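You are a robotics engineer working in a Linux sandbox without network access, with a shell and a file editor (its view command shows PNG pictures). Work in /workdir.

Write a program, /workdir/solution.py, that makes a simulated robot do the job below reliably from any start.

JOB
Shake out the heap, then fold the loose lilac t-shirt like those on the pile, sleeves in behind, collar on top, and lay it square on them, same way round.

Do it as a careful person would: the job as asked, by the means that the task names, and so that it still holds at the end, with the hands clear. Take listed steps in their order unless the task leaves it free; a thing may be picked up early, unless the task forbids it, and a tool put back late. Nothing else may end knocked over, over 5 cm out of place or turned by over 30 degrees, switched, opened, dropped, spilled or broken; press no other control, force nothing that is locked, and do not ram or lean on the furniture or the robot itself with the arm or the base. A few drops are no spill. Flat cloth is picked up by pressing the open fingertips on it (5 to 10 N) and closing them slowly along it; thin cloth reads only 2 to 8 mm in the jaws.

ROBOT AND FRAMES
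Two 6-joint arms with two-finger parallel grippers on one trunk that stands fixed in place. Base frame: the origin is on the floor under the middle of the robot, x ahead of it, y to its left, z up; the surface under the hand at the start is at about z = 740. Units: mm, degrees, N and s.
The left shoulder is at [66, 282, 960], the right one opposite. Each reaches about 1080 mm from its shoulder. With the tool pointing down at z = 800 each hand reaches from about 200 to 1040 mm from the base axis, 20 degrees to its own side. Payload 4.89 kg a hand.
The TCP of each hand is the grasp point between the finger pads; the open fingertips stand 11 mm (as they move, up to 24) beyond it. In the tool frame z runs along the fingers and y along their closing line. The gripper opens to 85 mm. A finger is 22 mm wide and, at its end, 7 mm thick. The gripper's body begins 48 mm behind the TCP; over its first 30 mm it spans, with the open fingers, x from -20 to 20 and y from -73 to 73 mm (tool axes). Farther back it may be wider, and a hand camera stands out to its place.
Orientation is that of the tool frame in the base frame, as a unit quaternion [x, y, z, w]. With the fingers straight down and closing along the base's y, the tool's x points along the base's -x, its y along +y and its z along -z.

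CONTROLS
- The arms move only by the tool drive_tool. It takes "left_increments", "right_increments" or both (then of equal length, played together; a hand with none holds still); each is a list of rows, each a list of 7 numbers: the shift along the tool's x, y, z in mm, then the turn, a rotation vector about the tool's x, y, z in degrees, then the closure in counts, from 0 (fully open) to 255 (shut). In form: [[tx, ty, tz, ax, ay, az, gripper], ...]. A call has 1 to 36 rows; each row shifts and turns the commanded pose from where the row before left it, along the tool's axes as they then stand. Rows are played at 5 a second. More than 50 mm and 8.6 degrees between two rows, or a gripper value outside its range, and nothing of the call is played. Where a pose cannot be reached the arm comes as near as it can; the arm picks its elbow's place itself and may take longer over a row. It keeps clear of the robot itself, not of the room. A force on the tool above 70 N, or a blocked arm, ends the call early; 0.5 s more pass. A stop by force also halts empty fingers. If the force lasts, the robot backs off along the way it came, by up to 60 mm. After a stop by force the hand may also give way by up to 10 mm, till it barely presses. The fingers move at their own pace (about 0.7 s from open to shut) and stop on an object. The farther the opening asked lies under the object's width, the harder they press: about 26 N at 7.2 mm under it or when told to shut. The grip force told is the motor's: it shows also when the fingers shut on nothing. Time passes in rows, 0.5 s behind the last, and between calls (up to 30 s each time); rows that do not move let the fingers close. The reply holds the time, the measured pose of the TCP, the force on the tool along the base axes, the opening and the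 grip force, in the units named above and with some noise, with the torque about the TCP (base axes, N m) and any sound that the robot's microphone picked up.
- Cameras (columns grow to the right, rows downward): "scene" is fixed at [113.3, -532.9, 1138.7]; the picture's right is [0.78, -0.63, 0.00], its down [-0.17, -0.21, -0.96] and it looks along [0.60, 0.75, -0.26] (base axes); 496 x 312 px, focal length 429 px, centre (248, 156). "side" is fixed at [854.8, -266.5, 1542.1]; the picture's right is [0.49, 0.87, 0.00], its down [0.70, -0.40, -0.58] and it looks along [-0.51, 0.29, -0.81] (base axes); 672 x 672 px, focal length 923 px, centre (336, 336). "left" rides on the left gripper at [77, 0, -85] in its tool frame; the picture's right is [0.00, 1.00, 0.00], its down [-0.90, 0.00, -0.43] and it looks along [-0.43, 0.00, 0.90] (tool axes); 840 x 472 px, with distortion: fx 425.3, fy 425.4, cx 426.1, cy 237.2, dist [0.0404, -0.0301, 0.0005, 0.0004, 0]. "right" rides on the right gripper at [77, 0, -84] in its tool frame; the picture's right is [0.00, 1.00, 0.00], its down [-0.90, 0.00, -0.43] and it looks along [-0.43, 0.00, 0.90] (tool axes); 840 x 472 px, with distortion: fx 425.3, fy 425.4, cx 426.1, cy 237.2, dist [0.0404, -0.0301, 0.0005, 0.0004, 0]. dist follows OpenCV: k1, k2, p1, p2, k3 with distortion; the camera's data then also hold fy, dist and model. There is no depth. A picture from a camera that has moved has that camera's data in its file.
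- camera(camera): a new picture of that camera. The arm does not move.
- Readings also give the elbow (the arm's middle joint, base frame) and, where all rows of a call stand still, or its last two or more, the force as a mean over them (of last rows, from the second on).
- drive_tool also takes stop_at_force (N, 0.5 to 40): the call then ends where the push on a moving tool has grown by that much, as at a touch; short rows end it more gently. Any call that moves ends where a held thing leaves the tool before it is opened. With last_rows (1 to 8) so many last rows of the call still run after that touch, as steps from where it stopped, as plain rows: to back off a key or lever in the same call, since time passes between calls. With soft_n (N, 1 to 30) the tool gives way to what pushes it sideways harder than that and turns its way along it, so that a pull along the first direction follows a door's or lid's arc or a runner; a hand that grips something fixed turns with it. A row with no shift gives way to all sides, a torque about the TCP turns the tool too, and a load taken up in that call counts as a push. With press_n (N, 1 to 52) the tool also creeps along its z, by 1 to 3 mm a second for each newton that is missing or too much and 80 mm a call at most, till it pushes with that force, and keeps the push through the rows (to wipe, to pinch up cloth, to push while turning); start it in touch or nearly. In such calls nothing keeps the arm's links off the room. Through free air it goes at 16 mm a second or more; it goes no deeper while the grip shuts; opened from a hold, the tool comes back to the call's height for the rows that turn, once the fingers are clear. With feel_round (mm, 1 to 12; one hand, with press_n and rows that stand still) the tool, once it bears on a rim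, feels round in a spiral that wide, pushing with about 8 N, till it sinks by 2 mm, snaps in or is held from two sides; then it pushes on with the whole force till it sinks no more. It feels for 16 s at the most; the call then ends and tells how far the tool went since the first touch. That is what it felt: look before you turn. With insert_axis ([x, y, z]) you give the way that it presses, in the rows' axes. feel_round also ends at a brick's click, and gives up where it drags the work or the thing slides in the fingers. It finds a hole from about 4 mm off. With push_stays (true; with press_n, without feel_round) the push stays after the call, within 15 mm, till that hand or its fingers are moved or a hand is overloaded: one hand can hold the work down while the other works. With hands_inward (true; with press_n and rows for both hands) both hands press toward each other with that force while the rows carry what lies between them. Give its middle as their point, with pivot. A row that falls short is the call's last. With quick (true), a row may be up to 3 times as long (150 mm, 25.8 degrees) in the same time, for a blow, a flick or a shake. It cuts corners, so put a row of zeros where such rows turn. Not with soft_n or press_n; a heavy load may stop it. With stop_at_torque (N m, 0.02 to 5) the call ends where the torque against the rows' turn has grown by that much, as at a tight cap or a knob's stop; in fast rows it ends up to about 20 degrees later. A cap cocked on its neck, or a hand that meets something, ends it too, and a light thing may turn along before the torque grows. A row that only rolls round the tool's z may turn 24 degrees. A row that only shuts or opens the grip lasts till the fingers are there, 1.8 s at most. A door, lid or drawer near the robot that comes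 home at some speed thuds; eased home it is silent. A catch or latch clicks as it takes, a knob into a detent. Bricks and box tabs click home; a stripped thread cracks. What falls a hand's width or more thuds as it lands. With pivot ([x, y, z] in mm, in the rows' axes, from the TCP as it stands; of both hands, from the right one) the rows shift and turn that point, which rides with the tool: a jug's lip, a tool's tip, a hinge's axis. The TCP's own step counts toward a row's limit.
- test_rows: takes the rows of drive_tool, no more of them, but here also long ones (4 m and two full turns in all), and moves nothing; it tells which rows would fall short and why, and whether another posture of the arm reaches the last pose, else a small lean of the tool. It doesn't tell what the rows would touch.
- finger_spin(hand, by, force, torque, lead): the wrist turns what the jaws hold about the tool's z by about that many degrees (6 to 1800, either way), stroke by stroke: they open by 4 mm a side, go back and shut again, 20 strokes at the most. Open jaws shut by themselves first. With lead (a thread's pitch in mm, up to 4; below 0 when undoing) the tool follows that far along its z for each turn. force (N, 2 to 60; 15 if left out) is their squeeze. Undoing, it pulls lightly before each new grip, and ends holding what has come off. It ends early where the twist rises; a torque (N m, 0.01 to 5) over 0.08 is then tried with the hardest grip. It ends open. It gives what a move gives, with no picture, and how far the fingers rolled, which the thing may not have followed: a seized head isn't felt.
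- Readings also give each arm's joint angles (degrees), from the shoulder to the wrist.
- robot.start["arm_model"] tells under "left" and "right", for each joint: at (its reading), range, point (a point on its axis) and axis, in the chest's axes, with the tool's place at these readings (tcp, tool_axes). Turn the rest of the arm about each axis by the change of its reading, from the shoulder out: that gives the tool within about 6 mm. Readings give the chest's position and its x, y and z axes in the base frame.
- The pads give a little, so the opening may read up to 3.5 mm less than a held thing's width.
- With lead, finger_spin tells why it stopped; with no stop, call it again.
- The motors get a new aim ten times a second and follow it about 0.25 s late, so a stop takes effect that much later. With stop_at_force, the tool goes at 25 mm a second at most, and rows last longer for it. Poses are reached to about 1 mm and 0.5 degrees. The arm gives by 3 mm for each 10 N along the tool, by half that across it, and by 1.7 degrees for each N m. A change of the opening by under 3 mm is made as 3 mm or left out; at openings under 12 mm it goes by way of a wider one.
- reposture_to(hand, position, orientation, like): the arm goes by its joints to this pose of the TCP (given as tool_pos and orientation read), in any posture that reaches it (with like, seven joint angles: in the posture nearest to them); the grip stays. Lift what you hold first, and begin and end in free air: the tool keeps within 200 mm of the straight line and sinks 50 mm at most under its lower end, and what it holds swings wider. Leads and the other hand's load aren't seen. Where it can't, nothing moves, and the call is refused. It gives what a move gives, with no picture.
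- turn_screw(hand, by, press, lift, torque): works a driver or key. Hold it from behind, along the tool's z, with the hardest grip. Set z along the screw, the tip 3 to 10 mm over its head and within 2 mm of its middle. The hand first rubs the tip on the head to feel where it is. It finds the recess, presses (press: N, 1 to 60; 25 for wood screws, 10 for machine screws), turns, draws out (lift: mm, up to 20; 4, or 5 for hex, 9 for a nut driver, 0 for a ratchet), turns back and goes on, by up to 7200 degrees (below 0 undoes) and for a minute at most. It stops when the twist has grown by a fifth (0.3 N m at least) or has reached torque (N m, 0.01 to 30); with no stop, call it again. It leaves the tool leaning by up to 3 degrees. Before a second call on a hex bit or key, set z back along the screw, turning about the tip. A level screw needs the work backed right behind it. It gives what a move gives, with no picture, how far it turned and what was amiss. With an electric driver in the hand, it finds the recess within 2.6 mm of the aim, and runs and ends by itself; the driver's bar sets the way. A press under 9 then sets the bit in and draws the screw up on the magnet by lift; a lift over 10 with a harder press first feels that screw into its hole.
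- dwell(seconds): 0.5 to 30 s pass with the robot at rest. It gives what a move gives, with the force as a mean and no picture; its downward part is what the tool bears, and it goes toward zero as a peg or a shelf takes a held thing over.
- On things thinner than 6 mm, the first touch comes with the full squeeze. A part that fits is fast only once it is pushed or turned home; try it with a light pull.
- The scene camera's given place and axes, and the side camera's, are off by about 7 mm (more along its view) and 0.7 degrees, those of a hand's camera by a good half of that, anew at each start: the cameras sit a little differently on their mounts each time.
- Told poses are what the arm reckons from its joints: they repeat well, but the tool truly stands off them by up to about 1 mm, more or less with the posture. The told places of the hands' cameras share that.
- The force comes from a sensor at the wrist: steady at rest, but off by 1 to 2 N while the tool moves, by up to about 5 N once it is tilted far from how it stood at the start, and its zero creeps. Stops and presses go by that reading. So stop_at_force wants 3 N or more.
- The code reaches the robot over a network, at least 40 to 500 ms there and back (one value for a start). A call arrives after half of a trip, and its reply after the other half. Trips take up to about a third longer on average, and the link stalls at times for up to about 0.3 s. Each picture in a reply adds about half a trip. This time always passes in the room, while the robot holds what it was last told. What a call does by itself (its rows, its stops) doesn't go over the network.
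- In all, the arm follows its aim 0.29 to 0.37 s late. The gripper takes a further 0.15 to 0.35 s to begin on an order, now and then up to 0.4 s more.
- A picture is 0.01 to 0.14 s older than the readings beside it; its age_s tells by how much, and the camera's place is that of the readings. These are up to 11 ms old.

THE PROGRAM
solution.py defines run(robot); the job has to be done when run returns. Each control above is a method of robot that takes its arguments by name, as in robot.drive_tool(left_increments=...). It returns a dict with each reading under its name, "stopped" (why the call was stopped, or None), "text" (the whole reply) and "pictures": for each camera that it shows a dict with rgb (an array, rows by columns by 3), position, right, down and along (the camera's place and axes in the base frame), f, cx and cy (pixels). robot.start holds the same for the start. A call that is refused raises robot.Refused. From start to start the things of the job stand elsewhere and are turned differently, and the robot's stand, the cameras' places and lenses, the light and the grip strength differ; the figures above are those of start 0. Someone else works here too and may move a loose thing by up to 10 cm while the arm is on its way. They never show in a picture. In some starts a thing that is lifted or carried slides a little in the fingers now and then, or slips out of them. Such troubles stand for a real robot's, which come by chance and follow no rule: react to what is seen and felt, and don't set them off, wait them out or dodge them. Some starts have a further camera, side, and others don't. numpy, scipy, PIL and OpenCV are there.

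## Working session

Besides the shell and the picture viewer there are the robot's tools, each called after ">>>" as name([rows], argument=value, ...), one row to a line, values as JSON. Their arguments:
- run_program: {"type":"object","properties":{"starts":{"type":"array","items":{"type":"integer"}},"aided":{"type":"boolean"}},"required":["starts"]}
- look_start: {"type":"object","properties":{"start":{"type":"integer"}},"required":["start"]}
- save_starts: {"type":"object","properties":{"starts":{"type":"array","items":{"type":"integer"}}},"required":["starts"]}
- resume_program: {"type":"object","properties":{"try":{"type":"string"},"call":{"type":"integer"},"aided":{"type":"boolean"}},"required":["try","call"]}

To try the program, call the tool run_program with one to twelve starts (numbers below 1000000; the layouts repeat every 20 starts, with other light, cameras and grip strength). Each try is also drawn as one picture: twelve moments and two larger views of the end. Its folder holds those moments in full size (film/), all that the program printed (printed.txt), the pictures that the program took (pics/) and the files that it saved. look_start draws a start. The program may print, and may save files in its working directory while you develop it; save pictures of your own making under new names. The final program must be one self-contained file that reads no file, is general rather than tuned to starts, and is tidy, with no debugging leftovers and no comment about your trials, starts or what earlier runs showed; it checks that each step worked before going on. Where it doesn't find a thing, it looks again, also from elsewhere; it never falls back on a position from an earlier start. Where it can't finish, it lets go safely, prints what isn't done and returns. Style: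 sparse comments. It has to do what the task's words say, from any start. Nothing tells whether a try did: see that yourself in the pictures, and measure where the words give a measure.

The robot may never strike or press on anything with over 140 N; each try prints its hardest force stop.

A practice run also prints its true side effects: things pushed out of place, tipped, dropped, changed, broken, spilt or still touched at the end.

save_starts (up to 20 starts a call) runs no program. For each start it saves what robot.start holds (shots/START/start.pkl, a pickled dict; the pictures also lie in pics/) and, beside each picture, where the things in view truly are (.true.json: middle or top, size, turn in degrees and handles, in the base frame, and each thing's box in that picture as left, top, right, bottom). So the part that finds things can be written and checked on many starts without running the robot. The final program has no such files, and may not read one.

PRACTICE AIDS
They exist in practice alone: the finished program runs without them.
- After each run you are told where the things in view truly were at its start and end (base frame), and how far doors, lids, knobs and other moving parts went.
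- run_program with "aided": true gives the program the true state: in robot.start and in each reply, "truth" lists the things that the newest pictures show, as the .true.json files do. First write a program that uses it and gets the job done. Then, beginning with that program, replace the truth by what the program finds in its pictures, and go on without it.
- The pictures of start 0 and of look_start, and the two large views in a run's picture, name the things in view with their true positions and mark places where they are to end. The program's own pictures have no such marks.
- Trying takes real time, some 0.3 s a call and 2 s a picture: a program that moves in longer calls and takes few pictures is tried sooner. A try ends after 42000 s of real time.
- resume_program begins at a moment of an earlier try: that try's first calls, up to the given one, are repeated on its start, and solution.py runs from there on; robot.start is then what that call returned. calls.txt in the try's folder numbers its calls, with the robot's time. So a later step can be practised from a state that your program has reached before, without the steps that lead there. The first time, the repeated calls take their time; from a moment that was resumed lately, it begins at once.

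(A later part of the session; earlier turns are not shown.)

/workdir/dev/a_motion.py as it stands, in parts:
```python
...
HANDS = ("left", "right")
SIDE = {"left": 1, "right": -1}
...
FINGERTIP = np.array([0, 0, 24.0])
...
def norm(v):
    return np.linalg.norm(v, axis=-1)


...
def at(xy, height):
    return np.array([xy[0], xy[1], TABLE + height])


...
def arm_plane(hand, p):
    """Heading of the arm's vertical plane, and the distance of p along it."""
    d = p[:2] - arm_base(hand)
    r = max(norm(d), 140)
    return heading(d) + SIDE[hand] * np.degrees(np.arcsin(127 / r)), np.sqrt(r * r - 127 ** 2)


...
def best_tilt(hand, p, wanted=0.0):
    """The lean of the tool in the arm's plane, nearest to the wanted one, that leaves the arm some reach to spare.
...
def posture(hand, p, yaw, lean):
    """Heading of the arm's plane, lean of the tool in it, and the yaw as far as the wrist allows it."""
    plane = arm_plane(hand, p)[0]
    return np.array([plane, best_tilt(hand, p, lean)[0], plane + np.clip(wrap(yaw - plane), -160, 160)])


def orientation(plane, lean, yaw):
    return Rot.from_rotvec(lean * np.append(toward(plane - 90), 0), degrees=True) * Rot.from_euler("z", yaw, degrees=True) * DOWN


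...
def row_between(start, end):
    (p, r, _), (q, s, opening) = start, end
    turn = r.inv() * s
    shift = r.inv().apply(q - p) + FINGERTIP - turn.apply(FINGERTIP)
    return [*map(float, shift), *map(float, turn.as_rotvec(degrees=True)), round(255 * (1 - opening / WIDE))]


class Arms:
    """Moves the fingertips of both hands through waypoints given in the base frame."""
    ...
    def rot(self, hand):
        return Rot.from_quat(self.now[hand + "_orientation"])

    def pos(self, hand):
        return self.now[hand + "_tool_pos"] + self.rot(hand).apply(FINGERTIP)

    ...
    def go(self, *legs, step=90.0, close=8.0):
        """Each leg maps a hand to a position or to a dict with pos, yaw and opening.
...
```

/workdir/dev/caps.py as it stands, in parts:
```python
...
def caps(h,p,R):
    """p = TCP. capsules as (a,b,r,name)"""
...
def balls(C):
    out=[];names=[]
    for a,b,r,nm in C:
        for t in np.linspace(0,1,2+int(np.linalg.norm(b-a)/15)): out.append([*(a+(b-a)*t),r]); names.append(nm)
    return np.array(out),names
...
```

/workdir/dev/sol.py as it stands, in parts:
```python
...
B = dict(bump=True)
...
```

View /workdir/runs/018_start36/film.png

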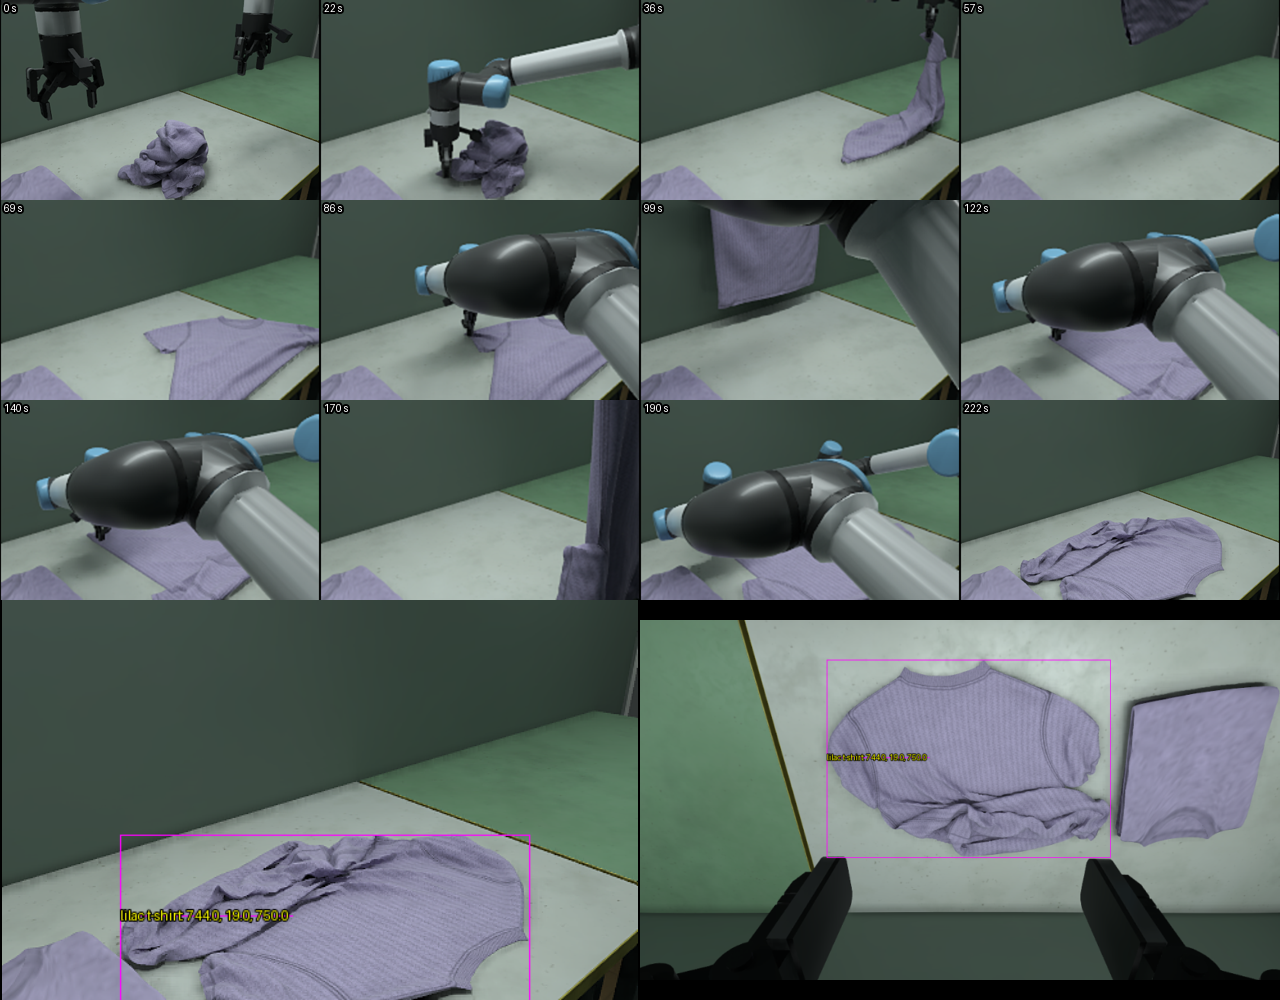

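View /workdir/runs/018_start27/film.png

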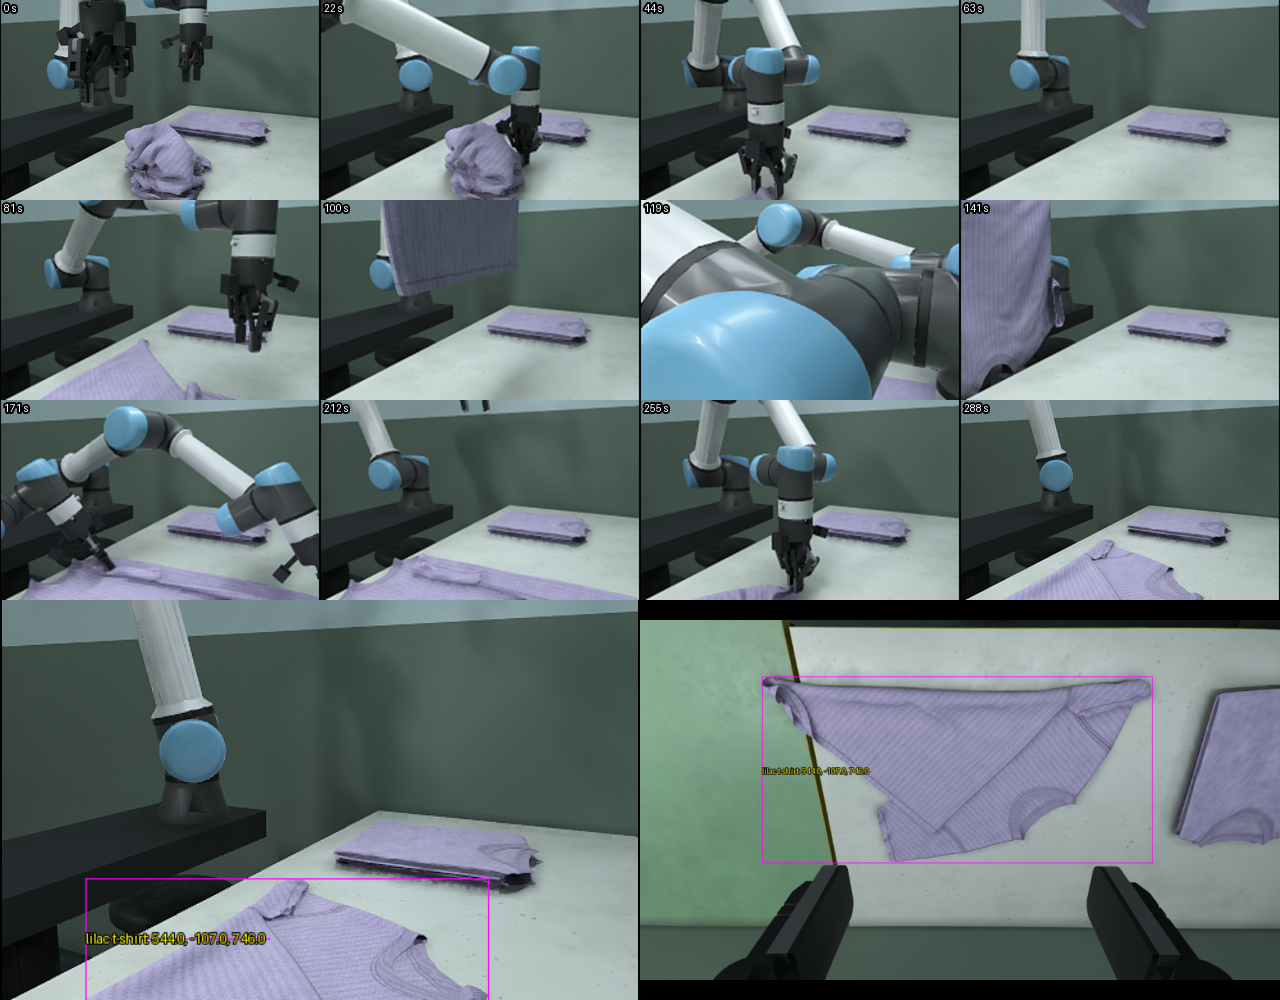

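```bash
cd /workdir; cat dev/caps.py; cat dev/r2.py; cat dev/kin.py; cat dev/t7.py; ls shots/0 shots/0/pics; sed -n 88,100p runs/018_start27/calls.txt | cut -c1-300
```

```text
import numpy as np, json
from scipy.spatial.transform import Rotation as Rot
SIDE={'left':1,'right':-1}
def caps(h,p,R):
    """p = TCP. capsules as (a,b,r,name)"""
    b=np.array([60,420*SIDE[h],960.]); z=R[:,2]; w=p-242*z; d=w-b; r=np.hypot(*d[:2])
    a=np.arctan2(d[1],d[0])+SIDE[h]*np.arcsin(min(1,127/r)); u=np.array([np.cos(a),np.sin(a),0]); n=np.array([-u[1],u[0],0])
    e=np.cross(z,n); e/=np.linalg.norm(e); w2=w-100*e; i=-SIDE[h]*n; w1=w2-127*i; x,y=(w1-b)@u,w1[2]-960; D=min(np.hypot(x,y),816.9)
    t=np.arctan2(y,x)+np.arccos((425**2+D*D-392**2)/(2*425*D)); el=b+425*(np.cos(t)*u+[0,0,np.sin(t)])
    up=(el-b)/425; fo=(w1-el)/392
    return [(b+38*i,b+158*i,60,'sh'),(b+138*i,b+138*i+400*up,50,'upper'),(el+27*i,el+147*i,55,'elbow'),(el+7*i+10*fo,el+7*i+390*fo,38,'fore'),
      (w1-13*i,w1+127*i,40,'w1'),(w2-20*e,w,40,'w2'),(w-20*z,w+100*z,40,'w3'),(w+100*z,p-85*z,40,'body'),
      (p-60*z+45*R[:,1],p-60*z-45*R[:,1],22,'knuckle'),(p-40*z,p+12*z,14,'finger'),(p+R@[77,0,-85],p+R@[30,0,-130],22,'cam')]
def balls(C):
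    out=[];names=[]
    for a,b,r,nm in C:
        for t in np.linspace(0,1,2+int(np.linalg.norm(b-a)/15)): out.append([*(a+(b-a)*t),r]); names.append(nm)
    return np.array(out),names
def gap(L,R):
    (A,na),(B,nb)=balls(caps('left',*L)),balls(caps('right',*R))
    d=np.linalg.norm(A[:,None,:3]-B[None,:,:3],axis=2)-A[:,3:]-B[:,3]; i,j=np.unravel_index(d.argmin(),d.shape)
    return round(d.min()),na[i],nb[j]
def pose(run,f):
    j=json.load(open(f'/workdir/runs/{run}/pics/{f}.json')); r,d,a=[np.array(j[k]) for k in ('right','down','along')]
    z=0.902*a-0.431*d; x=-0.431*a-0.902*d
    return np.array(j['position'])-77*x+85*z,np.array([x,r,z]).T
if __name__=='__main__':
    print('16 blocked',gap(pose('011_start16','085_left'),pose('011_start16','086_right')),gap(pose('011_start16','092_left'),pose('011_start16','093_right')))
    for run,l,r,dz in (('007_start0','084_left','085_right',0),('007_start0','101_left','100_right',0),('007_start13','087_left','088_right',0),('007_start13','101_left','100_right',0),('007_start4','116_left','117_right',0),('007_start4','130_left','129_right',0),('007_start7','180_left','181_right',0)):
        L,R=pose(run,l),pose(run,r); low=lambda P:(P[0]-[0,0,P[0][2]+24*P[1][2,2]-744],P[1])
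        print(run,l,L[0].round(),R[0].round(),gap(L,R),gap(low(L),low(R)))
def elbow_gap(L,R):
    (A,na),(B,nb)=balls(caps('left',*L)),balls(caps('right',*R)); na,nb=np.array(na),np.array(nb)
    d=np.linalg.norm(A[:,None,:3]-B[None,:,:3],axis=2)-A[:,3:]-B[:,3]
    ka,kb=~np.isin(na,['sh','upper']),~np.isin(nb,['sh','upper'])
    return round(d[ka][:,kb].min())
import sys; exec(open('a_motion.py').read())
import mock, caps
def pose(h,p,yaw,lean):
    r=orientation(*posture(h,p,yaw,lean)); return p-r.apply(FINGERTIP),r.as_matrix()
for k in range(20):
    pc,pa=mock.pile_of(k); f=Frame(pc,np.degrees(pa)); f=Frame(f.point(-182),f.angle); s='%2d near %d y %d a %3d |'%(k,*f.origin,f.angle)
    for off in (90,115):
        land=365
        while best_tilt('right',at(f.point(land,-off),385))[1]<4: land-=4
        s+=' short%d %3d'%(off,365-land)
    for off,lean in ((90,0),(90,25),(105,0),(105,25)):
        g=[]
        for a,z in ((land,385),(300,320),(200,220),(100,110),(30,58)):
            P=[pose(h,at(f.point(a,SIDE[h]*off),z),f.angle-90*SIDE[h],lean*(h=='right')) for h in HANDS]
            g.append((caps.gap(*P)[0],caps.elbow_gap(*P)))
        g=np.array(g); s+=' | %d/%d gap %3d@%d el %3d'%(off,lean,g[:,0].min(),g[:,0].argmin(),g[:,1].min())
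    s+=' | L tilt %d %d R %d'%(*best_tilt('left',at(f.point(30,90),58)),best_tilt('right',at(f.point(30,-90),58))[0])
    print(s)
for off in (80,90,105):
    f=Frame((465,-70),0)
    print(off,[np.round(caps.gap(*[pose(h,at(f.point(a,SIDE[h]*off),z),-90*SIDE[h],0) for h in HANDS])[0]) for a,z in ((0,5),(0,130),(250,400))])
f=Frame((324,485),-3.5)
print('blocked case',caps.gap(pose('left',at((332,617),342),-90,0),pose('right',at((316,353),342),90,0)),caps.elbow_gap(pose('left',at((332,617),342),-90,0),pose('right',at((316,353),342),90,0)))
import numpy as np, pickle
from scipy.spatial.transform import Rotation as Rot
from scipy.optimize import least_squares
M=pickle.load(open('/workdir/shots/0/start.pkl','rb'))['arm_model']
IDX=[0,1,3,4,5,6]
def fk(h,q,pts=False):
    m=M[h]; R=np.eye(3); t=np.zeros(3); P=[]
    for i,j in enumerate(IDX):
        p=np.array(m['point'][j]); ax=np.array(m['axis'][j]); ax=ax/np.linalg.norm(ax)
        P.append(R@p+t+[0,0,960])
        r=Rot.from_rotvec(ax*np.radians(q[i]-m['at'][j])).as_matrix()
        t=R@(p-r@p)+t; R=R@r
    pos=R@np.array(m['tcp'])+t+[0,0,960]; A=R@np.array(m['tool_axes']).T
    return (pos,A,P) if pts else (pos,A)
def home(h): return np.array([M[h]['at'][j] for j in IDX])
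def lims(h):
    r=np.array([M[h]['range'][j] for j in IDX]); return r[:,0],r[:,1]
def ik(h,pos,rot,q0=None):
    q0=home(h) if q0 is None else q0
    lo,hi=lims(h); Rm=rot.as_matrix()
    def f(q):
        p,A=fk(h,q)
        return np.r_[p-pos,Rot.from_matrix(A@Rm.T).as_rotvec(degrees=True)*5]
    s=least_squares(f,np.clip(q0,lo+1e-3,hi-1e-3),bounds=(lo,hi),max_nfev=40,xtol=1e-4)
    return s.x,np.linalg.norm(s.fun)
def track(h,way,q0=None,n=8,verbose=True):
    q=home(h) if q0 is None else q0
    p,A=fk(h,q); r=Rot.from_matrix(A)
    for P,Rr in way:
        P=np.array(P,float); worst=0; dq=0
        v=(r.inv()*Rr).as_rotvec()
        for i in range(1,n+1):
            q2,e=ik(h,p+(P-p)*i/n,r*Rot.from_rotvec(v*i/n),q); worst=max(worst,e); dq=max(dq,np.abs(q2-q).max()); q=q2
        if verbose: print(h,P,np.round(q),'err %.0f worst %.0f dq %.0f'%(e,worst,dq))
        p,r=P,Rr
    return q

def run(robot):
    import re
    job = Job(Spy(robot)); a = job.arms
    job.find_places(); job.survey()
    size = 369
    held = {'left': np.array([26., 98]), 'right': np.array([26., -98])}
    goal = Frame(job.pile.frame.point((job.pile.length - size) / 2 + 6), job.pile.frame.angle)
    print('goal', goal.origin.round(), round(goal.angle))
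    job.move(job.holding(held, goal, 200, 420))
    a.still(HANDS, [60])
    for lean in (0, 12, 18, 25, 33, 42):
        out = []
        for height in (56, 100):
            poses = {h: [(a.pos(h), a.rot(h), 60)] for h in HANDS}
            way = [(190, 210), (120, 150), (70, height + 20)] + [(x, height) for x in range(30, -61, -6)]
            for x, z in way:
                for h, w in job.holding(held, goal, x, z).items():
                    poses[h].append((w['pos'], orientation(*posture(h, w['pos'], w['yaw'], lean * (h == 'right'))), 60))
            rows = {h + '_increments': [row_between(p, q) for p, q in zip(poses[h], poses[h][1:])] for h in HANDS}
            text = robot.test_rows(**rows)['text']
            bad = sorted((int(m.group(1)), m.group(2)[:22]) for m in re.finditer(r'row (\d+): ([^;.\n]*)', text))
            out.append((way[bad[0][0] - 1][0], bad[0][1]) if bad else 'ok')
            if lean == 0 and height == 56: print(text[:400])
        print('lean', lean, out)
shots/0:
pics
start.pkl

shots/0/pics:
000_left.json
000_left.png
000_left.true.json
000_right.json
000_right.png
000_right.true.json
000_scene.json
000_scene.png
000_scene.true.json
000_side.json
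000_side.png
000_side.true.json
88 183.8 s camera
89 184.3 s camera
90 186.7 s drive_tool
91 188.1 s drive_tool
92 189.8 s drive_tool
93 191.6 s drive_tool
94 198.6 s drive_tool
95 199.8 s drive_tool
96 201.6 s drive_tool
97 202.8 s drive_tool
98 203.8 s drive_tool
99 204.9 s drive_tool
100 206.8 s drive_tool
```

```bash
cd /workdir/dev; cat > r5.py <<'E'
exec(open('a_motion.py').read())
import caps
def pose(h,p,yaw,lean):
    p=np.array(p,float); r=orientation(*posture(h,p,yaw,lean)); return p-r.apply(FINGERTIP),r.as_matrix()
def allgaps(L,R):
    (A,na),(B,nb)=caps.balls(caps.caps('left',*L)),caps.balls(caps.caps('right',*R)); na,nb=np.array(na),np.array(nb)
    d=np.linalg.norm(A[:,None,:3]-B[None,:,:3],axis=2)-A[:,3:]-B[:,3]
    out=[(round(d[na==a][:,nb==b].min()),a,b) for a in dict.fromkeys(na) for b in dict.fromkeys(nb)]
    return sorted(out)[:6]
def case(name,l,r,ll=34,lr=34):
    L=pose('left',l,arm_plane('left',np.array(l,float))[0],ll); R=pose('right',r,arm_plane('right',np.array(r,float))[0],lr)
    print(name,l,r,' '.join('%d:%s-%s'%g for g in allgaps(L,R)))
if __name__=='__main__':
    case('27 stuck',(462,-337,780),(987,-207,786))
    case('26 stuck',(410,-390,785),(954,-285,783))
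    for nm,l,r in (('27 B',(463,-352),(988,-230)),('26 B',(412,-414),(956,-317)),('32 b',(444,-391),(979,-287)),('20 ok',(422,-369),(948,-263)),('33 ok',(387,-305),(923,-222)),('5 ok',(396,-387),(929,-281))):
        case(nm+' low',(*l,749),(*r,748))
        case(nm+' 60 ',(l[0],l[1]+65,826),(r[0],r[1]+35,798))
        case(nm+' 90 ',(l[0],l[1]+130,842),(r[0],r[1]+70,803))
E
python3 r5.py; sed -n '/def lay_far/,/return/p' c_job_011.py
```

```text
27 stuck (462, -337, 780) (987, -207, 786) 19:w3-upper 32:w2-upper 58:w3-elbow 69:w2-elbow 91:w1-upper 114:body-upper
26 stuck (410, -390, 785) (954, -285, 783) 7:w3-upper 22:w2-upper 70:w1-upper 97:w3-elbow 108:body-upper 109:w2-elbow
27 B low (463, -352, 749) (988, -230, 748) 27:w3-upper 42:w2-upper 72:w3-elbow 84:w2-elbow 99:w1-upper 127:body-upper
27 B 60  (463, -287, 826) (988, -195, 798) 17:w3-upper 22:w2-upper 37:w3-elbow 43:w2-elbow 80:body-upper 93:w1-upper
27 B 90  (463, -222, 842) (988, -160, 803) 51:w2-upper 51:w3-upper 56:w2-elbow 56:w3-elbow 82:body-upper 92:body-elbow
26 B low (412, -414, 749) (956, -317, 748) 21:w3-upper 38:w2-upper 80:w1-upper 118:w3-elbow 129:body-upper 130:w2-elbow
26 B 60  (412, -349, 826) (956, -282, 798) 0:w3-upper 8:w2-upper 71:w1-upper 74:w3-elbow 77:body-upper 82:w2-elbow
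26 B 90  (412, -284, 842) (956, -247, 803) 35:w3-upper 36:w2-upper 75:body-upper 82:w3-elbow 86:w2-elbow 106:w1-upper
32 b low (444, -391, 749) (979, -287, 748) 24:w3-upper 40:w2-upper 89:w1-upper 91:w3-elbow 104:w2-elbow 129:body-upper
32 b 60  (444, -326, 826) (979, -252, 798) 7:w3-upper 13:w2-upper 51:w3-elbow 58:w2-elbow 79:body-upper 80:w1-upper
32 b 90  (444, -261, 842) (979, -217, 803) 41:w2-upper 41:w3-upper 64:w3-elbow 66:w2-elbow 79:body-upper 109:body-elbow
20 ok low (422, -369, 749) (948, -263, 748) 34:w3-upper 48:w2-upper 100:w1-upper 113:w3-elbow 125:w2-elbow 132:body-upper
20 ok 60  (422, -304, 826) (948, -228, 798) 24:w3-upper 30:w2-upper 74:w3-elbow 81:w2-elbow 88:body-upper 97:w1-upper
20 ok 90  (422, -239, 842) (948, -193, 803) 60:w2-upper 60:w3-upper 87:w3-elbow 90:w2-elbow 93:body-upper 131:body-elbow
33 ok low (387, -305, 749) (923, -222, 748) 55:w3-upper 64:w2-upper 128:body-upper 129:w1-upper 142:w3-elbow 151:w2-elbow
33 ok 60  (387, -240, 826) (923, -187, 798) 68:w2-upper 68:w3-upper 100:body-upper 115:w3-elbow 119:w2-elbow 140:cam-upper
33 ok 90  (387, -175, 842) (923, -152, 803) 106:w3-upper 107:w2-upper 120:body-upper 134:w3-elbow 135:w2-elbow 150:knuckle-upper
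5 ok low (396, -387, 749) (929, -281, 748) 28:w3-upper 43:w2-upper 91:w1-upper 129:body-upper 132:w3-elbow 135:w2-sh
5 ok 60  (396, -322, 826) (929, -246, 798) 17:w3-upper 22:w2-upper 82:body-upper 88:w1-upper 89:w3-elbow 97:w2-elbow
5 ok 90  (396, -257, 842) (929, -211, 803) 53:w2-upper 53:w3-upper 87:body-upper 99:w3-elbow 102:w2-elbow 126:cam-upper
    def lay_far(self, width):
        """Draws the shirt by its hem over the table's near edge until it lies stretched out, the hem within reach."""
        frame = Frame((self.table.near - 22, min(-30, self.pile_edge() - 335)), 0)
        while any(best_tilt(h, want["pos"])[1] < 8 for h, want in frame.pair(SHIRT_LENGTH, width, 25).items()):
            frame = Frame(frame.point(-6, 3), 0)
        self.note("hem hold", width)
        self.move({**frame.pair(-28, width, SHIRT_LENGTH + 60), "rows": 7}, {"rows": 3},
                  *[frame.pair(ahead, width, height) for ahead, height in (
                      (-28, SHIRT_LENGTH - 60), (SHIRT_LENGTH - 210, 130), (SHIRT_LENGTH - 80, 45), (SHIRT_LENGTH + 8, 18))],
                  step=58)
        self.middle = frame.origin[1]
        self.let_go(opening=34)
        return frame
```

```bash
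cd /workdir/dev; cat > t8.py <<'E'

def run(robot):
    import re
    a = Arms(robot)
    a.go({h: dict(pos=at((450, 250 * SIDE[h]), 330), yaw=0) for h in HANDS})
    rng = np.random.default_rng(int(robot.start['left_tool_pos'][0]))
    def pose(h, p, lean):
        p = np.array(p, float); plane = arm_plane(h, p)[0]
        return p, orientation(plane, lean, plane), 42
    for n in range(70):
        lx, ly = rng.uniform(370, 560), rng.uniform(-450, -220)
        rx, ry = rng.uniform(900, 1015), ly + rng.uniform(70, 135)
        ll, lr, rz = rng.uniform(28, 56), rng.uniform(30, 48), rng.uniform(748, 810)
        if best_tilt('right', np.array([rx, ry, rz]), lr)[0] > lr + 1: continue
        zs = np.arange(670, 900, 7.)
        L = [pose('left', (lx, 0, 670), ll), pose('left', (lx, -100, 670), ll)] + [pose('left', (lx, ly, z), ll) for z in zs]
        R = [pose('right', (rx, ry, rz), lr)] * len(L)
        poses = {h: [(a.pos(h), a.rot(h), 42)] + P for h, P in zip(HANDS, (L, R))}
        rows = {h + '_increments': [row_between(p, q) for p, q in zip(poses[h], poses[h][1:])] for h in HANDS}
        try:
            text = robot.test_rows(**rows)['text']
        except robot.Refused as e:
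            print('refused', e); continue
        bad = sorted((int(m.group(1)), m.group(2)[:70]) for m in re.finditer(r'row (\d+): ([^.\n]*)', text))
        if n < 2: print(text[:600])
        print('D', np.round([lx, ly, ll, rx, ry, rz, lr], 1).tolist(), L[bad[0][0] - 1][0][2] if bad else 999, bad[0] if bad else '')
E
cat a_motion.py t8.py > ../solution.py
```

```text
(no output)
```

>>> run_program(starts=[0,1,2], aided=true)

```text
start 0: the program ran to its end; ended at 14 s after 71 calls; force stops 0; side effects: none; picture: runs/019_start0/film.png
truly, at the start (base frame, mm): lilac t-shirt middle [500.0, 52.0, 784.0], its own corners (two of the hem, then the upper outer ends) [[406.0, 44.0, 744.0], [510.0, 71.0, 742.0], [419.0, -73.0, 752.0], [431.0, 112.0, 741.0]], the middle of its top edge [609.0, 21.0, 745.0], 12% lying open; folded lilac t-shirt middle [497.0, 445.0, 769.0], turned -93.0 degrees; folded lilac t-shirt middle [513.0, 444.0, 749.0], turned -96.0 degrees
truly, at the end (base frame, mm): lilac t-shirt middle [500.0, 52.0, 784.0], its own corners (two of the hem, then the upper outer ends) [[406.0, 44.0, 744.0], [510.0, 71.0, 742.0], [419.0, -73.0, 752.0], [431.0, 112.0, 741.0]], the middle of its top edge [609.0, 21.0, 745.0], 12% lying open; folded lilac t-shirt middle [497.0, 445.0, 769.0], turned -93.0 degrees; folded lilac t-shirt middle [513.0, 444.0, 749.0], turned -96.0 degrees
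ould meet the robot's body; short by 37")
D [438.9, -297.9, 46.2, 984.3, -200.8, 771.0, 44.6] 887.0 (34, 'the arm would meet the other arm; short by 4')
D [544.8, -432.6, 42.5, 950.2, -303.3, 783.6, 45.8] 838.0 (27, 'the arm would meet the other arm; short by 6')
D [498.4, -435.4, 48.1, 956.8, -349.9, 808.1, 38.6] 873.0 (32, 'the arm would meet the other arm; short by 4')
D [445.3, -310.6, 42.9, 981.7, -231.8, 791.4, 31.3] 880.0 (33, 'the arm would meet the other arm; short by 8')
D [381.8, -401.7, 49.0, 925.5, -289.4, 763.1, 46.7] 670.0 (1, "the arm would meet the robot's body; short by 70")
D [443.0, -291.6, 38.0, 903.7, -184.4, 770.9, 38.4] 859.0 (30, 'the arm would meet the other arm; short by 3')
D [528.8, -375.8, 37.9, 949.4, -289.7, 777.3, 43.6] 824.0 (25, 'the arm would meet the other arm; short by 9')
D [556.4, -240.6, 37.4, 958.3, -143.4, 803.1, 41.3] 866.0 (31, 'the arm would meet the other arm; short by 8')
D [452.3, -260.7, 33.2, 946.8, -140.8, 796.7, 45.6] 817.0 (24, 'the arm would meet the other arm; short by 7')
D [443.4, -342.1, 29.1, 1008.4, -219.7, 760.8, 31.2] 747.0 (14, 'the arm would meet the other arm; short by 6')
D [545.9, -414.7, 38.3, 971.7, -295.3, 799.5, 44.5] 824.0 (25, 'the arm would meet the other arm; short by 3')
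D [381.5, -307.5, 44.6, 1009.9, -189.4, 761.5, 40.3] 670.0 (1, "the arm would meet the robot's body; short by 54")
D [480.5, -405.9, 32.4, 914.3, -323.7, 772.3, 45.2] 817.0 (24, 'the arm would meet the other arm; short by 7')
D [458.9, -446.7, 34.4, 975.1, -370.4, 771.9, 31.2] 796.0 (21, 'the arm would meet the other arm; short by 8')
D [535.8, -442.8, 37.5, 968.5, -342.2, 748.2, 37.8] 803.0 (22, 'the arm would meet the other arm; short by 9')
D [526.7, -331.8, 28.1, 984.5, -212.0, 762.7, 30.6] 761.0 (16, 'the arm would meet the other arm; short by 4')
D [381.3, -291.2, 34.4, 948.4, -162.7, 805.8, 38.4] 670.0 (1, "the arm would meet the robot's body; short by 14")
D [489.9, -429.1, 44.8, 943.3, -297.8, 793.7, 47.7] 852.0 (29, 'the arm would meet the other arm; short by 10')
D [378.0, -241.8, 29.7, 968.8, -160.5, 763.4, 40.4] 859.0 (30, 'the arm would meet the other arm; short by 4')
D [391.8, -262.6, 40.9, 923.2, -165.6, 770.2, 37.1] 670.0 (1, "the arm would meet the robot's body; short by 36")
D [445.0, -446.8, 42.6, 919.4, -328.2, 794.1, 37.0] 852.0 (29, 'the arm would meet the other arm; short by 10')
D [486.5, -369.6, 38.9, 996.9, -255.0, 786.3, 47.7] 796.0 (21, 'the arm would meet the other arm; short by 9')

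start 1: the program ran to its end; ended at 23 s after 71 calls; force stops 0; side effects: none; picture: runs/019_start1/film.png
truly, at the start (base frame, mm): lilac t-shirt middle [500.0, 52.0, 784.0], its own corners (two of the hem, then the upper outer ends) [[406.0, 44.0, 744.0], [510.0, 71.0, 742.0], [419.0, -73.0, 752.0], [431.0, 112.0, 741.0]], the middle of its top edge [609.0, 21.0, 745.0], 12% lying open; folded lilac t-shirt middle [536.0, 338.0, 769.0], turned -83.0 degrees; folded lilac t-shirt middle [550.0, 351.0, 749.0], turned -86.0 degrees
truly, at the end (base frame, mm): lilac t-shirt middle [500.0, 52.0, 784.0], its own corners (two of the hem, then the upper outer ends) [[406.0, 44.0, 744.0], [510.0, 71.0, 742.0], [419.0, -73.0, 752.0], [431.0, 112.0, 741.0]], the middle of its top edge [609.0, 21.0, 745.0], 12% lying open; folded lilac t-shirt middle [536.0, 338.0, 769.0], turned -83.0 degrees; folded lilac t-shirt middle [550.0, 351.0, 749.0], turned -86.0 degrees
4, 791.5, 39.7] 670.0 (1, "the arm would meet the robot's body; short by 73")
D [387.0, -330.8, 42.8, 1007.6, -257.3, 755.3, 42.7] 670.0 (1, "the arm would meet the robot's body; short by 46")
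D [386.9, -338.2, 32.7, 977.3, -222.3, 786.0, 41.6] 789.0 (20, 'the arm would meet the other arm; short by 7')
D [424.9, -235.9, 37.7, 992.6, -116.1, 803.4, 47.0] 852.0 (29, 'the arm would meet the other arm; short by 5')
D [381.6, -272.9, 32.6, 1006.6, -174.4, 780.8, 43.0] 670.0 (1, "the arm would meet the robot's body; short by 5")
D [481.2, -416.4, 49.6, 929.5, -328.4, 786.6, 30.2] 894.0 (35, 'the arm would meet the other arm; short by 3')
D [518.6, -363.1, 37.6, 960.9, -246.2, 779.5, 33.1] 817.0 (24, 'the arm would meet the other arm; short by 7')
D [403.7, -314.5, 47.0, 994.3, -216.8, 761.6, 39.3] 670.0 (1, "the arm would meet the robot's body; short by 55")
D [518.8, -352.7, 52.9, 992.0, -224.1, 761.7, 30.9] 859.0 (30, 'the arm would meet the other arm; short by 10')
D [421.6, -231.3, 43.5, 988.5, -114.3, 793.9, 30.3] 670.0 (1, "the arm would meet the robot's body; short by 27")
D [490.0, -379.7, 28.3, 918.1, -280.0, 770.7, 39.4] 817.0 (24, 'the arm would meet the other arm; short by 8')
D [385.7, -357.0, 36.0, 918.3, -253.8, 782.0, 46.6] 670.0 (1, "the arm would meet the robot's body; short by 18")
D [449.9, -293.7, 52.4, 1010.8, -213.5, 804.9, 41.1] 999 
D [435.5, -350.4, 39.9, 921.7, -222.5, 781.3, 31.8] 852.0 (29, 'the arm would meet the other arm; short by 4')
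D [501.1, -439.2, 43.9, 907.4, -311.8, 784.2, 45.7] 859.0 (30, 'the arm would meet the other arm; short by 4')
D [381.2, -258.1, 50.3, 960.5, -148.6, 762.2, 34.8] 670.0 (1, "the arm would meet the robot's body; short by 74")
D [482.7, -285.3, 29.4, 930.7, -164.6, 807.1, 36.1] 824.0 (25, 'the arm would meet the other arm; short by 10')
D [391.9, -449.1, 50.0, 962.9, -327.8, 801.9, 32.5] 670.0 (1, "the arm would meet the robot's body; short by 70")
D [409.4, -245.1, 29.8, 950.4, -111.0, 801.8, 47.2] 803.0 (22, 'the arm would meet the other arm; short by 5')
D [490.4, -334.9, 35.8, 988.2, -254.8, 754.8, 32.3] 789.0 (20, 'the arm would meet the other arm; short by 10')
D [384.2, -427.7, 39.8, 1009.1, -313.9, 801.8, 41.4] 670.0 (1, "the arm would meet the robot's body; short by 35")
D [430.5, -292.7, 47.5, 915.1, -184.8, 783.4, 37.9] 670.0 (1, "the arm would meet the robot's body; short by 36")
D [490.7, -357.4, 35.1, 945.3, -269.3, 790.0, 32.9] 831.0 (26, 'the arm would meet the other arm; short by 10')

start 2: the program ran to its end; ended at 8 s after 71 calls; force stops 0; side effects: none; picture: runs/019_start2/film.png
truly, at the start (base frame, mm): lilac t-shirt middle [566.0, 57.0, 784.0], its own corners (two of the hem, then the upper outer ends) [[660.0, 65.0, 744.0], [556.0, 39.0, 742.0], [647.0, 183.0, 752.0], [635.0, -2.0, 741.0]], the middle of its top edge [457.0, 89.0, 745.0], 12% lying open; folded lilac t-shirt middle [636.0, 452.0, 769.0], turned -76.0 degrees; folded lilac t-shirt middle [648.0, 464.0, 749.0], turned -79.0 degrees
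truly, at the end (base frame, mm): lilac t-shirt middle [566.0, 57.0, 784.0], its own corners (two of the hem, then the upper outer ends) [[660.0, 65.0, 744.0], [556.0, 39.0, 742.0], [647.0, 183.0, 752.0], [635.0, -2.0, 741.0]], the middle of its top edge [457.0, 89.0, 745.0], 12% lying open; folded lilac t-shirt middle [636.0, 452.0, 769.0], turned -76.0 degrees; folded lilac t-shirt middle [648.0, 464.0, 749.0], turned -79.0 degrees
ld meet the robot's body; short by 61")
D [376.8, -408.6, 30.1, 1008.8, -274.2, 803.1, 37.2] 740.0 (13, 'the arm would meet the other arm; short by 5')
D [411.3, -369.7, 29.0, 965.0, -274.4, 748.4, 31.3] 761.0 (16, 'the arm would meet the other arm; short by 6')
D [484.4, -264.8, 29.0, 951.7, -134.9, 783.7, 45.9] 775.0 (18, 'the arm would meet the other arm; short by 3')
D [547.3, -425.8, 33.2, 940.8, -323.7, 806.5, 31.1] 859.0 (30, 'the arm would meet the other arm; short by 9')
D [444.4, -271.2, 38.6, 976.8, -166.2, 788.8, 38.0] 852.0 (29, 'the arm would meet the other arm; short by 10')
D [490.8, -442.1, 35.1, 917.8, -359.7, 795.7, 47.6] 838.0 (27, 'the arm would meet the other arm; short by 9')
D [408.4, -342.1, 30.4, 999.1, -225.5, 786.1, 32.4] 761.0 (16, 'the arm would meet the other arm; short by 5')
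D [399.7, -288.8, 34.9, 901.2, -197.8, 775.4, 39.2] 670.0 (1, "the arm would meet the robot's body; short by 4")
D [472.7, -281.0, 49.6, 1008.5, -180.3, 789.2, 36.3] 887.0 (34, 'the arm would meet the other arm; short by 8')
D [440.6, -319.6, 46.1, 975.1, -194.0, 782.1, 47.1] 873.0 (32, 'the arm would meet the other arm; short by 4')
D [410.0, -238.1, 33.0, 976.7, -113.2, 758.9, 47.5] 810.0 (23, 'the arm would meet the other arm; short by 4')
D [502.6, -222.5, 29.4, 920.2, -150.5, 782.1, 44.0] 838.0 (27, 'the arm would meet the other arm; short by 7')
D [480.5, -281.7, 47.7, 992.0, -193.1, 800.5, 36.1] 894.0 (35, 'the arm would meet the other arm; short by 6')
D [436.9, -304.0, 31.3, 924.8, -171.1, 751.5, 40.8] 796.0 (21, 'the arm would meet the other arm; short by 8')
D [420.6, -266.0, 42.6, 1014.9, -138.8, 799.1, 35.8] 670.0 (1, "the arm would meet the robot's body; short by 26")
D [554.9, -295.5, 32.7, 945.8, -217.4, 770.4, 31.3] 831.0 (26, 'the arm would meet the other arm; short by 9')
D [472.4, -447.0, 34.9, 976.2, -315.9, 767.1, 35.2] 803.0 (22, 'the arm would meet the other arm; short by 5')
D [554.7, -320.4, 48.9, 914.9, -240.4, 768.6, 37.7] 999 
D [502.3, -248.3, 44.0, 991.9, -136.1, 751.7, 33.1] 831.0 (26, 'the arm would meet the other arm; short by 5')
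D [494.5, -278.9, 48.5, 947.0, -156.5, 800.7, 44.3] 999 
D [401.3, -261.7, 39.6, 968.6, -175.2, 792.9, 47.2] 670.0 (1, "the arm would meet the robot's body; short by 26")
D [382.6, -385.3, 53.8, 997.4, -275.7, 788.5, 47.6] 670.0 (1, "the arm would meet the robot's body; short by 85")
D [549.5, -431.2, 50.6, 957.5, -358.2, 782.4, 31.5] 880.0 (33, 'the arm would meet the other arm; short by 9')
```

```bash
cd /workdir/dev; cat > r6.py <<'E'
exec(open('a_motion.py').read())
import caps,glob,re
from scipy.optimize import least_squares
D=[];Bd=[]
for f in glob.glob('../runs/019_start*/printed.txt'):
    for l in open(f):
        if l.startswith('D ['):
            v=eval(l[2:l.index(']')+1]); z=float(l[l.index(']')+1:].split()[0])
            if 'other arm' in l and z>680: D.append(v+[z-3.5])
            elif 'body' in l: Bd.append(v+[float(re.search(r'short by (\d+)',l).group(1))])
D=np.array(D); print(len(D),len(Bd))
def pose(h,p,lean):
    p=np.array(p,float); pl=arm_plane(h,p)[0]; r=orientation(pl,lean,pl); return p-r.apply(FINGERTIP),r.as_matrix()
def seg(a,b,c,d):
    A=a+(b-a)*np.linspace(0,1,12)[:,None]; t=np.clip((A-c)@(d-c)/((d-c)@(d-c)),0,1); return norm(A-(c+t[:,None]*(d-c))).min()
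def joints(h,p,R):
    b=np.array([60,420*SIDE[h],960.]); z=R[:,2]; w=p-242*z; d=w-b; r=np.hypot(*d[:2])
    a=np.arctan2(d[1],d[0])+SIDE[h]*np.arcsin(min(1,127/r)); u=np.array([np.cos(a),np.sin(a),0]); n=np.array([-u[1],u[0],0])
    e=np.cross(z,n); e/=np.linalg.norm(e); w2=w-100*e; i=-SIDE[h]*n; w1=w2-127*i; x,y=(w1-b)@u,w1[2]-960; Dd=min(np.hypot(x,y),816.9)
    t=np.arctan2(y,x)+np.arccos((425**2+Dd*Dd-392**2)/(2*425*Dd)); el=b+425*(np.cos(t)*u+[0,0,np.sin(t)])
    return dict(b=b,i=i,el=el,w=w,w1=w1,w2=w2,z=z,e=e)
def gap(L,R,q):
    off,back,el_len=q[:3]
    return min(seg(L['w']-back*L['z'],L['w']+100*L['z'],R['b']+off*R['i'],R['b']+off*R['i']+(R['el']-R['b'])*el_len),
               seg(L['w2'],L['w'],R['b']+off*R['i'],R['b']+off*R['i']+(R['el']-R['b'])*el_len)+q[4])-q[3]
if __name__=='__main__':
    J=[(joints('left',*pose('left',(d[0],d[1],d[7]),d[2])),joints('right',*pose('right',d[3:6],d[6]))) for d in D]
    for q0 in ([138,20,1,110,10],[100,40,1,120,0],[60,0,1,150,0]):
        s=least_squares(lambda q:[gap(*j,q) for j in J],q0,loss='soft_l1',f_scale=4,x_scale=[10,10,.1,10,10])
        print(s.x.round(2),'rms',np.sqrt(np.mean(s.fun**2)).round(1),np.sort(s.fun).round()[[0,1,2,-3,-2,-1]])
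    for v in Bd[:14]:
        L=joints('left',*pose('left',(v[0],0,670),v[2])); print(v[0],v[2],v[-1],L['w'].round(),L['w2'].round(),L['w1'].round())
E
python3 r6.py
```

```text
135 58
[200.71  76.45   2.52  66.78  10.  ] rms 15.0 [-40. -38. -36.  23.  23.  26.]
[200.7   76.45   1.22  66.78   1.91] rms 15.0 [-40. -38. -36.  23.  23.  26.]
[134.4    2.16   1.   120.7   -7.1 ] rms 15.3 [-36. -34. -32.  24.  24.  25.]
378.8 33.2 9.0 [265.  91. 893.] [200. 144. 838.] [280. 243. 838.]
382.9 47.9 66.0 [229. 123. 848.] [176. 165. 774.] [255. 264. 774.]
411.2 37.4 6.0 [282.  97. 881.] [218. 144. 821.] [294. 246. 821.]
443.0 55.6 64.0 [263. 125. 820.] [216. 157. 738.] [289. 262. 738.]
394.6 54.7 85.0 [223. 133. 824.] [177. 168. 742.] [255. 269. 742.]
426.9 45.0 31.0 [274. 110. 858.] [217. 151. 787.] [291. 254. 787.]
441.5 54.3 59.0 [264. 123. 825.] [216. 157. 744.] [289. 261. 744.]
423.6 52.3 64.0 [253. 123. 833.] [204. 159. 754.] [278. 262. 754.]
422.4 47.2 46.0 [264. 115. 851.] [209. 155. 777.] [284. 257. 777.]
379.7 54.2 88.0 [212. 135. 826.] [166. 172. 744.] [246. 271. 744.]
377.5 32.8 8.0 [265.  91. 894.] [200. 143. 839.] [280. 242. 839.]
386.1 55.5 89.0 [214. 136. 821.] [170. 171. 738.] [249. 271. 738.]
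389.9 37.0 20.0 [264.  99. 882.] [201. 148. 822.] [279. 248. 822.]
421.6 41.6 19.0 [279. 104. 869.] [218. 148. 803.] [293. 251. 803.]
```

```bash
cd /workdir/dev; cat > r7.py <<'E'
exec(open('r6.py').read().split("if __name__")[0])
X=np.c_[np.ones(len(D)),D[:,0]-450,D[:,1]+350,D[:,2]-34,D[:,3]-970,D[:,4]-D[:,1]-100,D[:,5]-770,D[:,6]-34]
c=np.linalg.lstsq(X,D[:,7],rcond=None)[0]; print(dict(zip('1 lx ly ll rx dy rz lr'.split(),c.round(2))),np.std(X@c-D[:,7]))
J=[(joints('left',*pose('left',(d[0],d[1],d[7]),d[2])),joints('right',*pose('right',d[3:6],d[6]))) for d in D]
def g2(L,R,q):
    a=R['b']+q[0]*R['i']; b=R['el']+q[1]*R['i']
    return min(seg(L['w']-q[2]*L['z'],L['w']+60*L['z'],a,b),seg(L['w2'],L['w2']+1e-3,a,b)+q[4], seg(L['w']-q[2]*L['z'],L['w']+60*L['z'],R['el']+q[5]*R['i'],R['el']+q[5]*R['i']+1e-3)+q[6])-q[3]
rng=np.random.default_rng(0)
for k in range(10):
    q0=[rng.uniform(60,160),rng.uniform(0,140),rng.uniform(0,50),rng.uniform(100,150),0,rng.uniform(0,140),rng.uniform(-40,10)]
    s=least_squares(lambda q:[g2(*j,q) for j in J],q0,loss='soft_l1',f_scale=4,x_scale=10,max_nfev=30)
    print(s.x.round(0),'rms',np.sqrt(np.mean(s.fun**2)).round(1),np.sort(s.fun).round()[[0,1,2,-3,-2,-1]])
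E
python3 r7.py
```

```text
135 58
{'1': np.float64(799.01), 'lx': np.float64(-0.03), 'ly': np.float64(0.16), 'll': np.float64(4.54), 'rx': np.float64(-0.59), 'dy': np.float64(-0.34), 'rz': np.float64(0.54), 'lr': np.float64(-0.46)} 14.078548501239833
[ 67. 146.   7. 107. -12. 144. -43.] rms 4.3 [-12. -12. -11.   9.   9.  10.]
[ 67. 146.   7. 107.  47. 144. -43.] rms 4.3 [-12. -12. -11.   9.   9.  10.]
[ 67. 146.   7. 107. 109. 144. -43.] rms 4.3 [-12. -12. -11.   9.   9.  10.]
[  58.  152.    8.  107. 1677.  144.  -43.] rms 4.3 [-12. -12. -11.   9.   9.  11.]
[ 67. 146.   7. 107. 401. 144. -43.] rms 4.3 [-12. -12. -11.   9.   9.  10.]
[ 58. 152.   8. 107. -24. 144. -43.] rms 4.3 [-12. -12. -11.   9.   9.  11.]
[-47. 202.  15. 101. 820. 148. -43.] rms 4.6 [-12. -12. -11.   9.   9.  10.]
[-194.  194.   27.  116.    0.   32.   -9.] rms 6.6 [-26. -23. -22.  12.  17.  19.]
[ 67. 146.   7. 107.  53. 144. -43.] rms 4.3 [-12. -12. -11.   9.   9.  10.]
[ 67. 146.   7. 107. 339. 144. -43.] rms 4.3 [-12. -12. -11.   9.   9.  10.]
```

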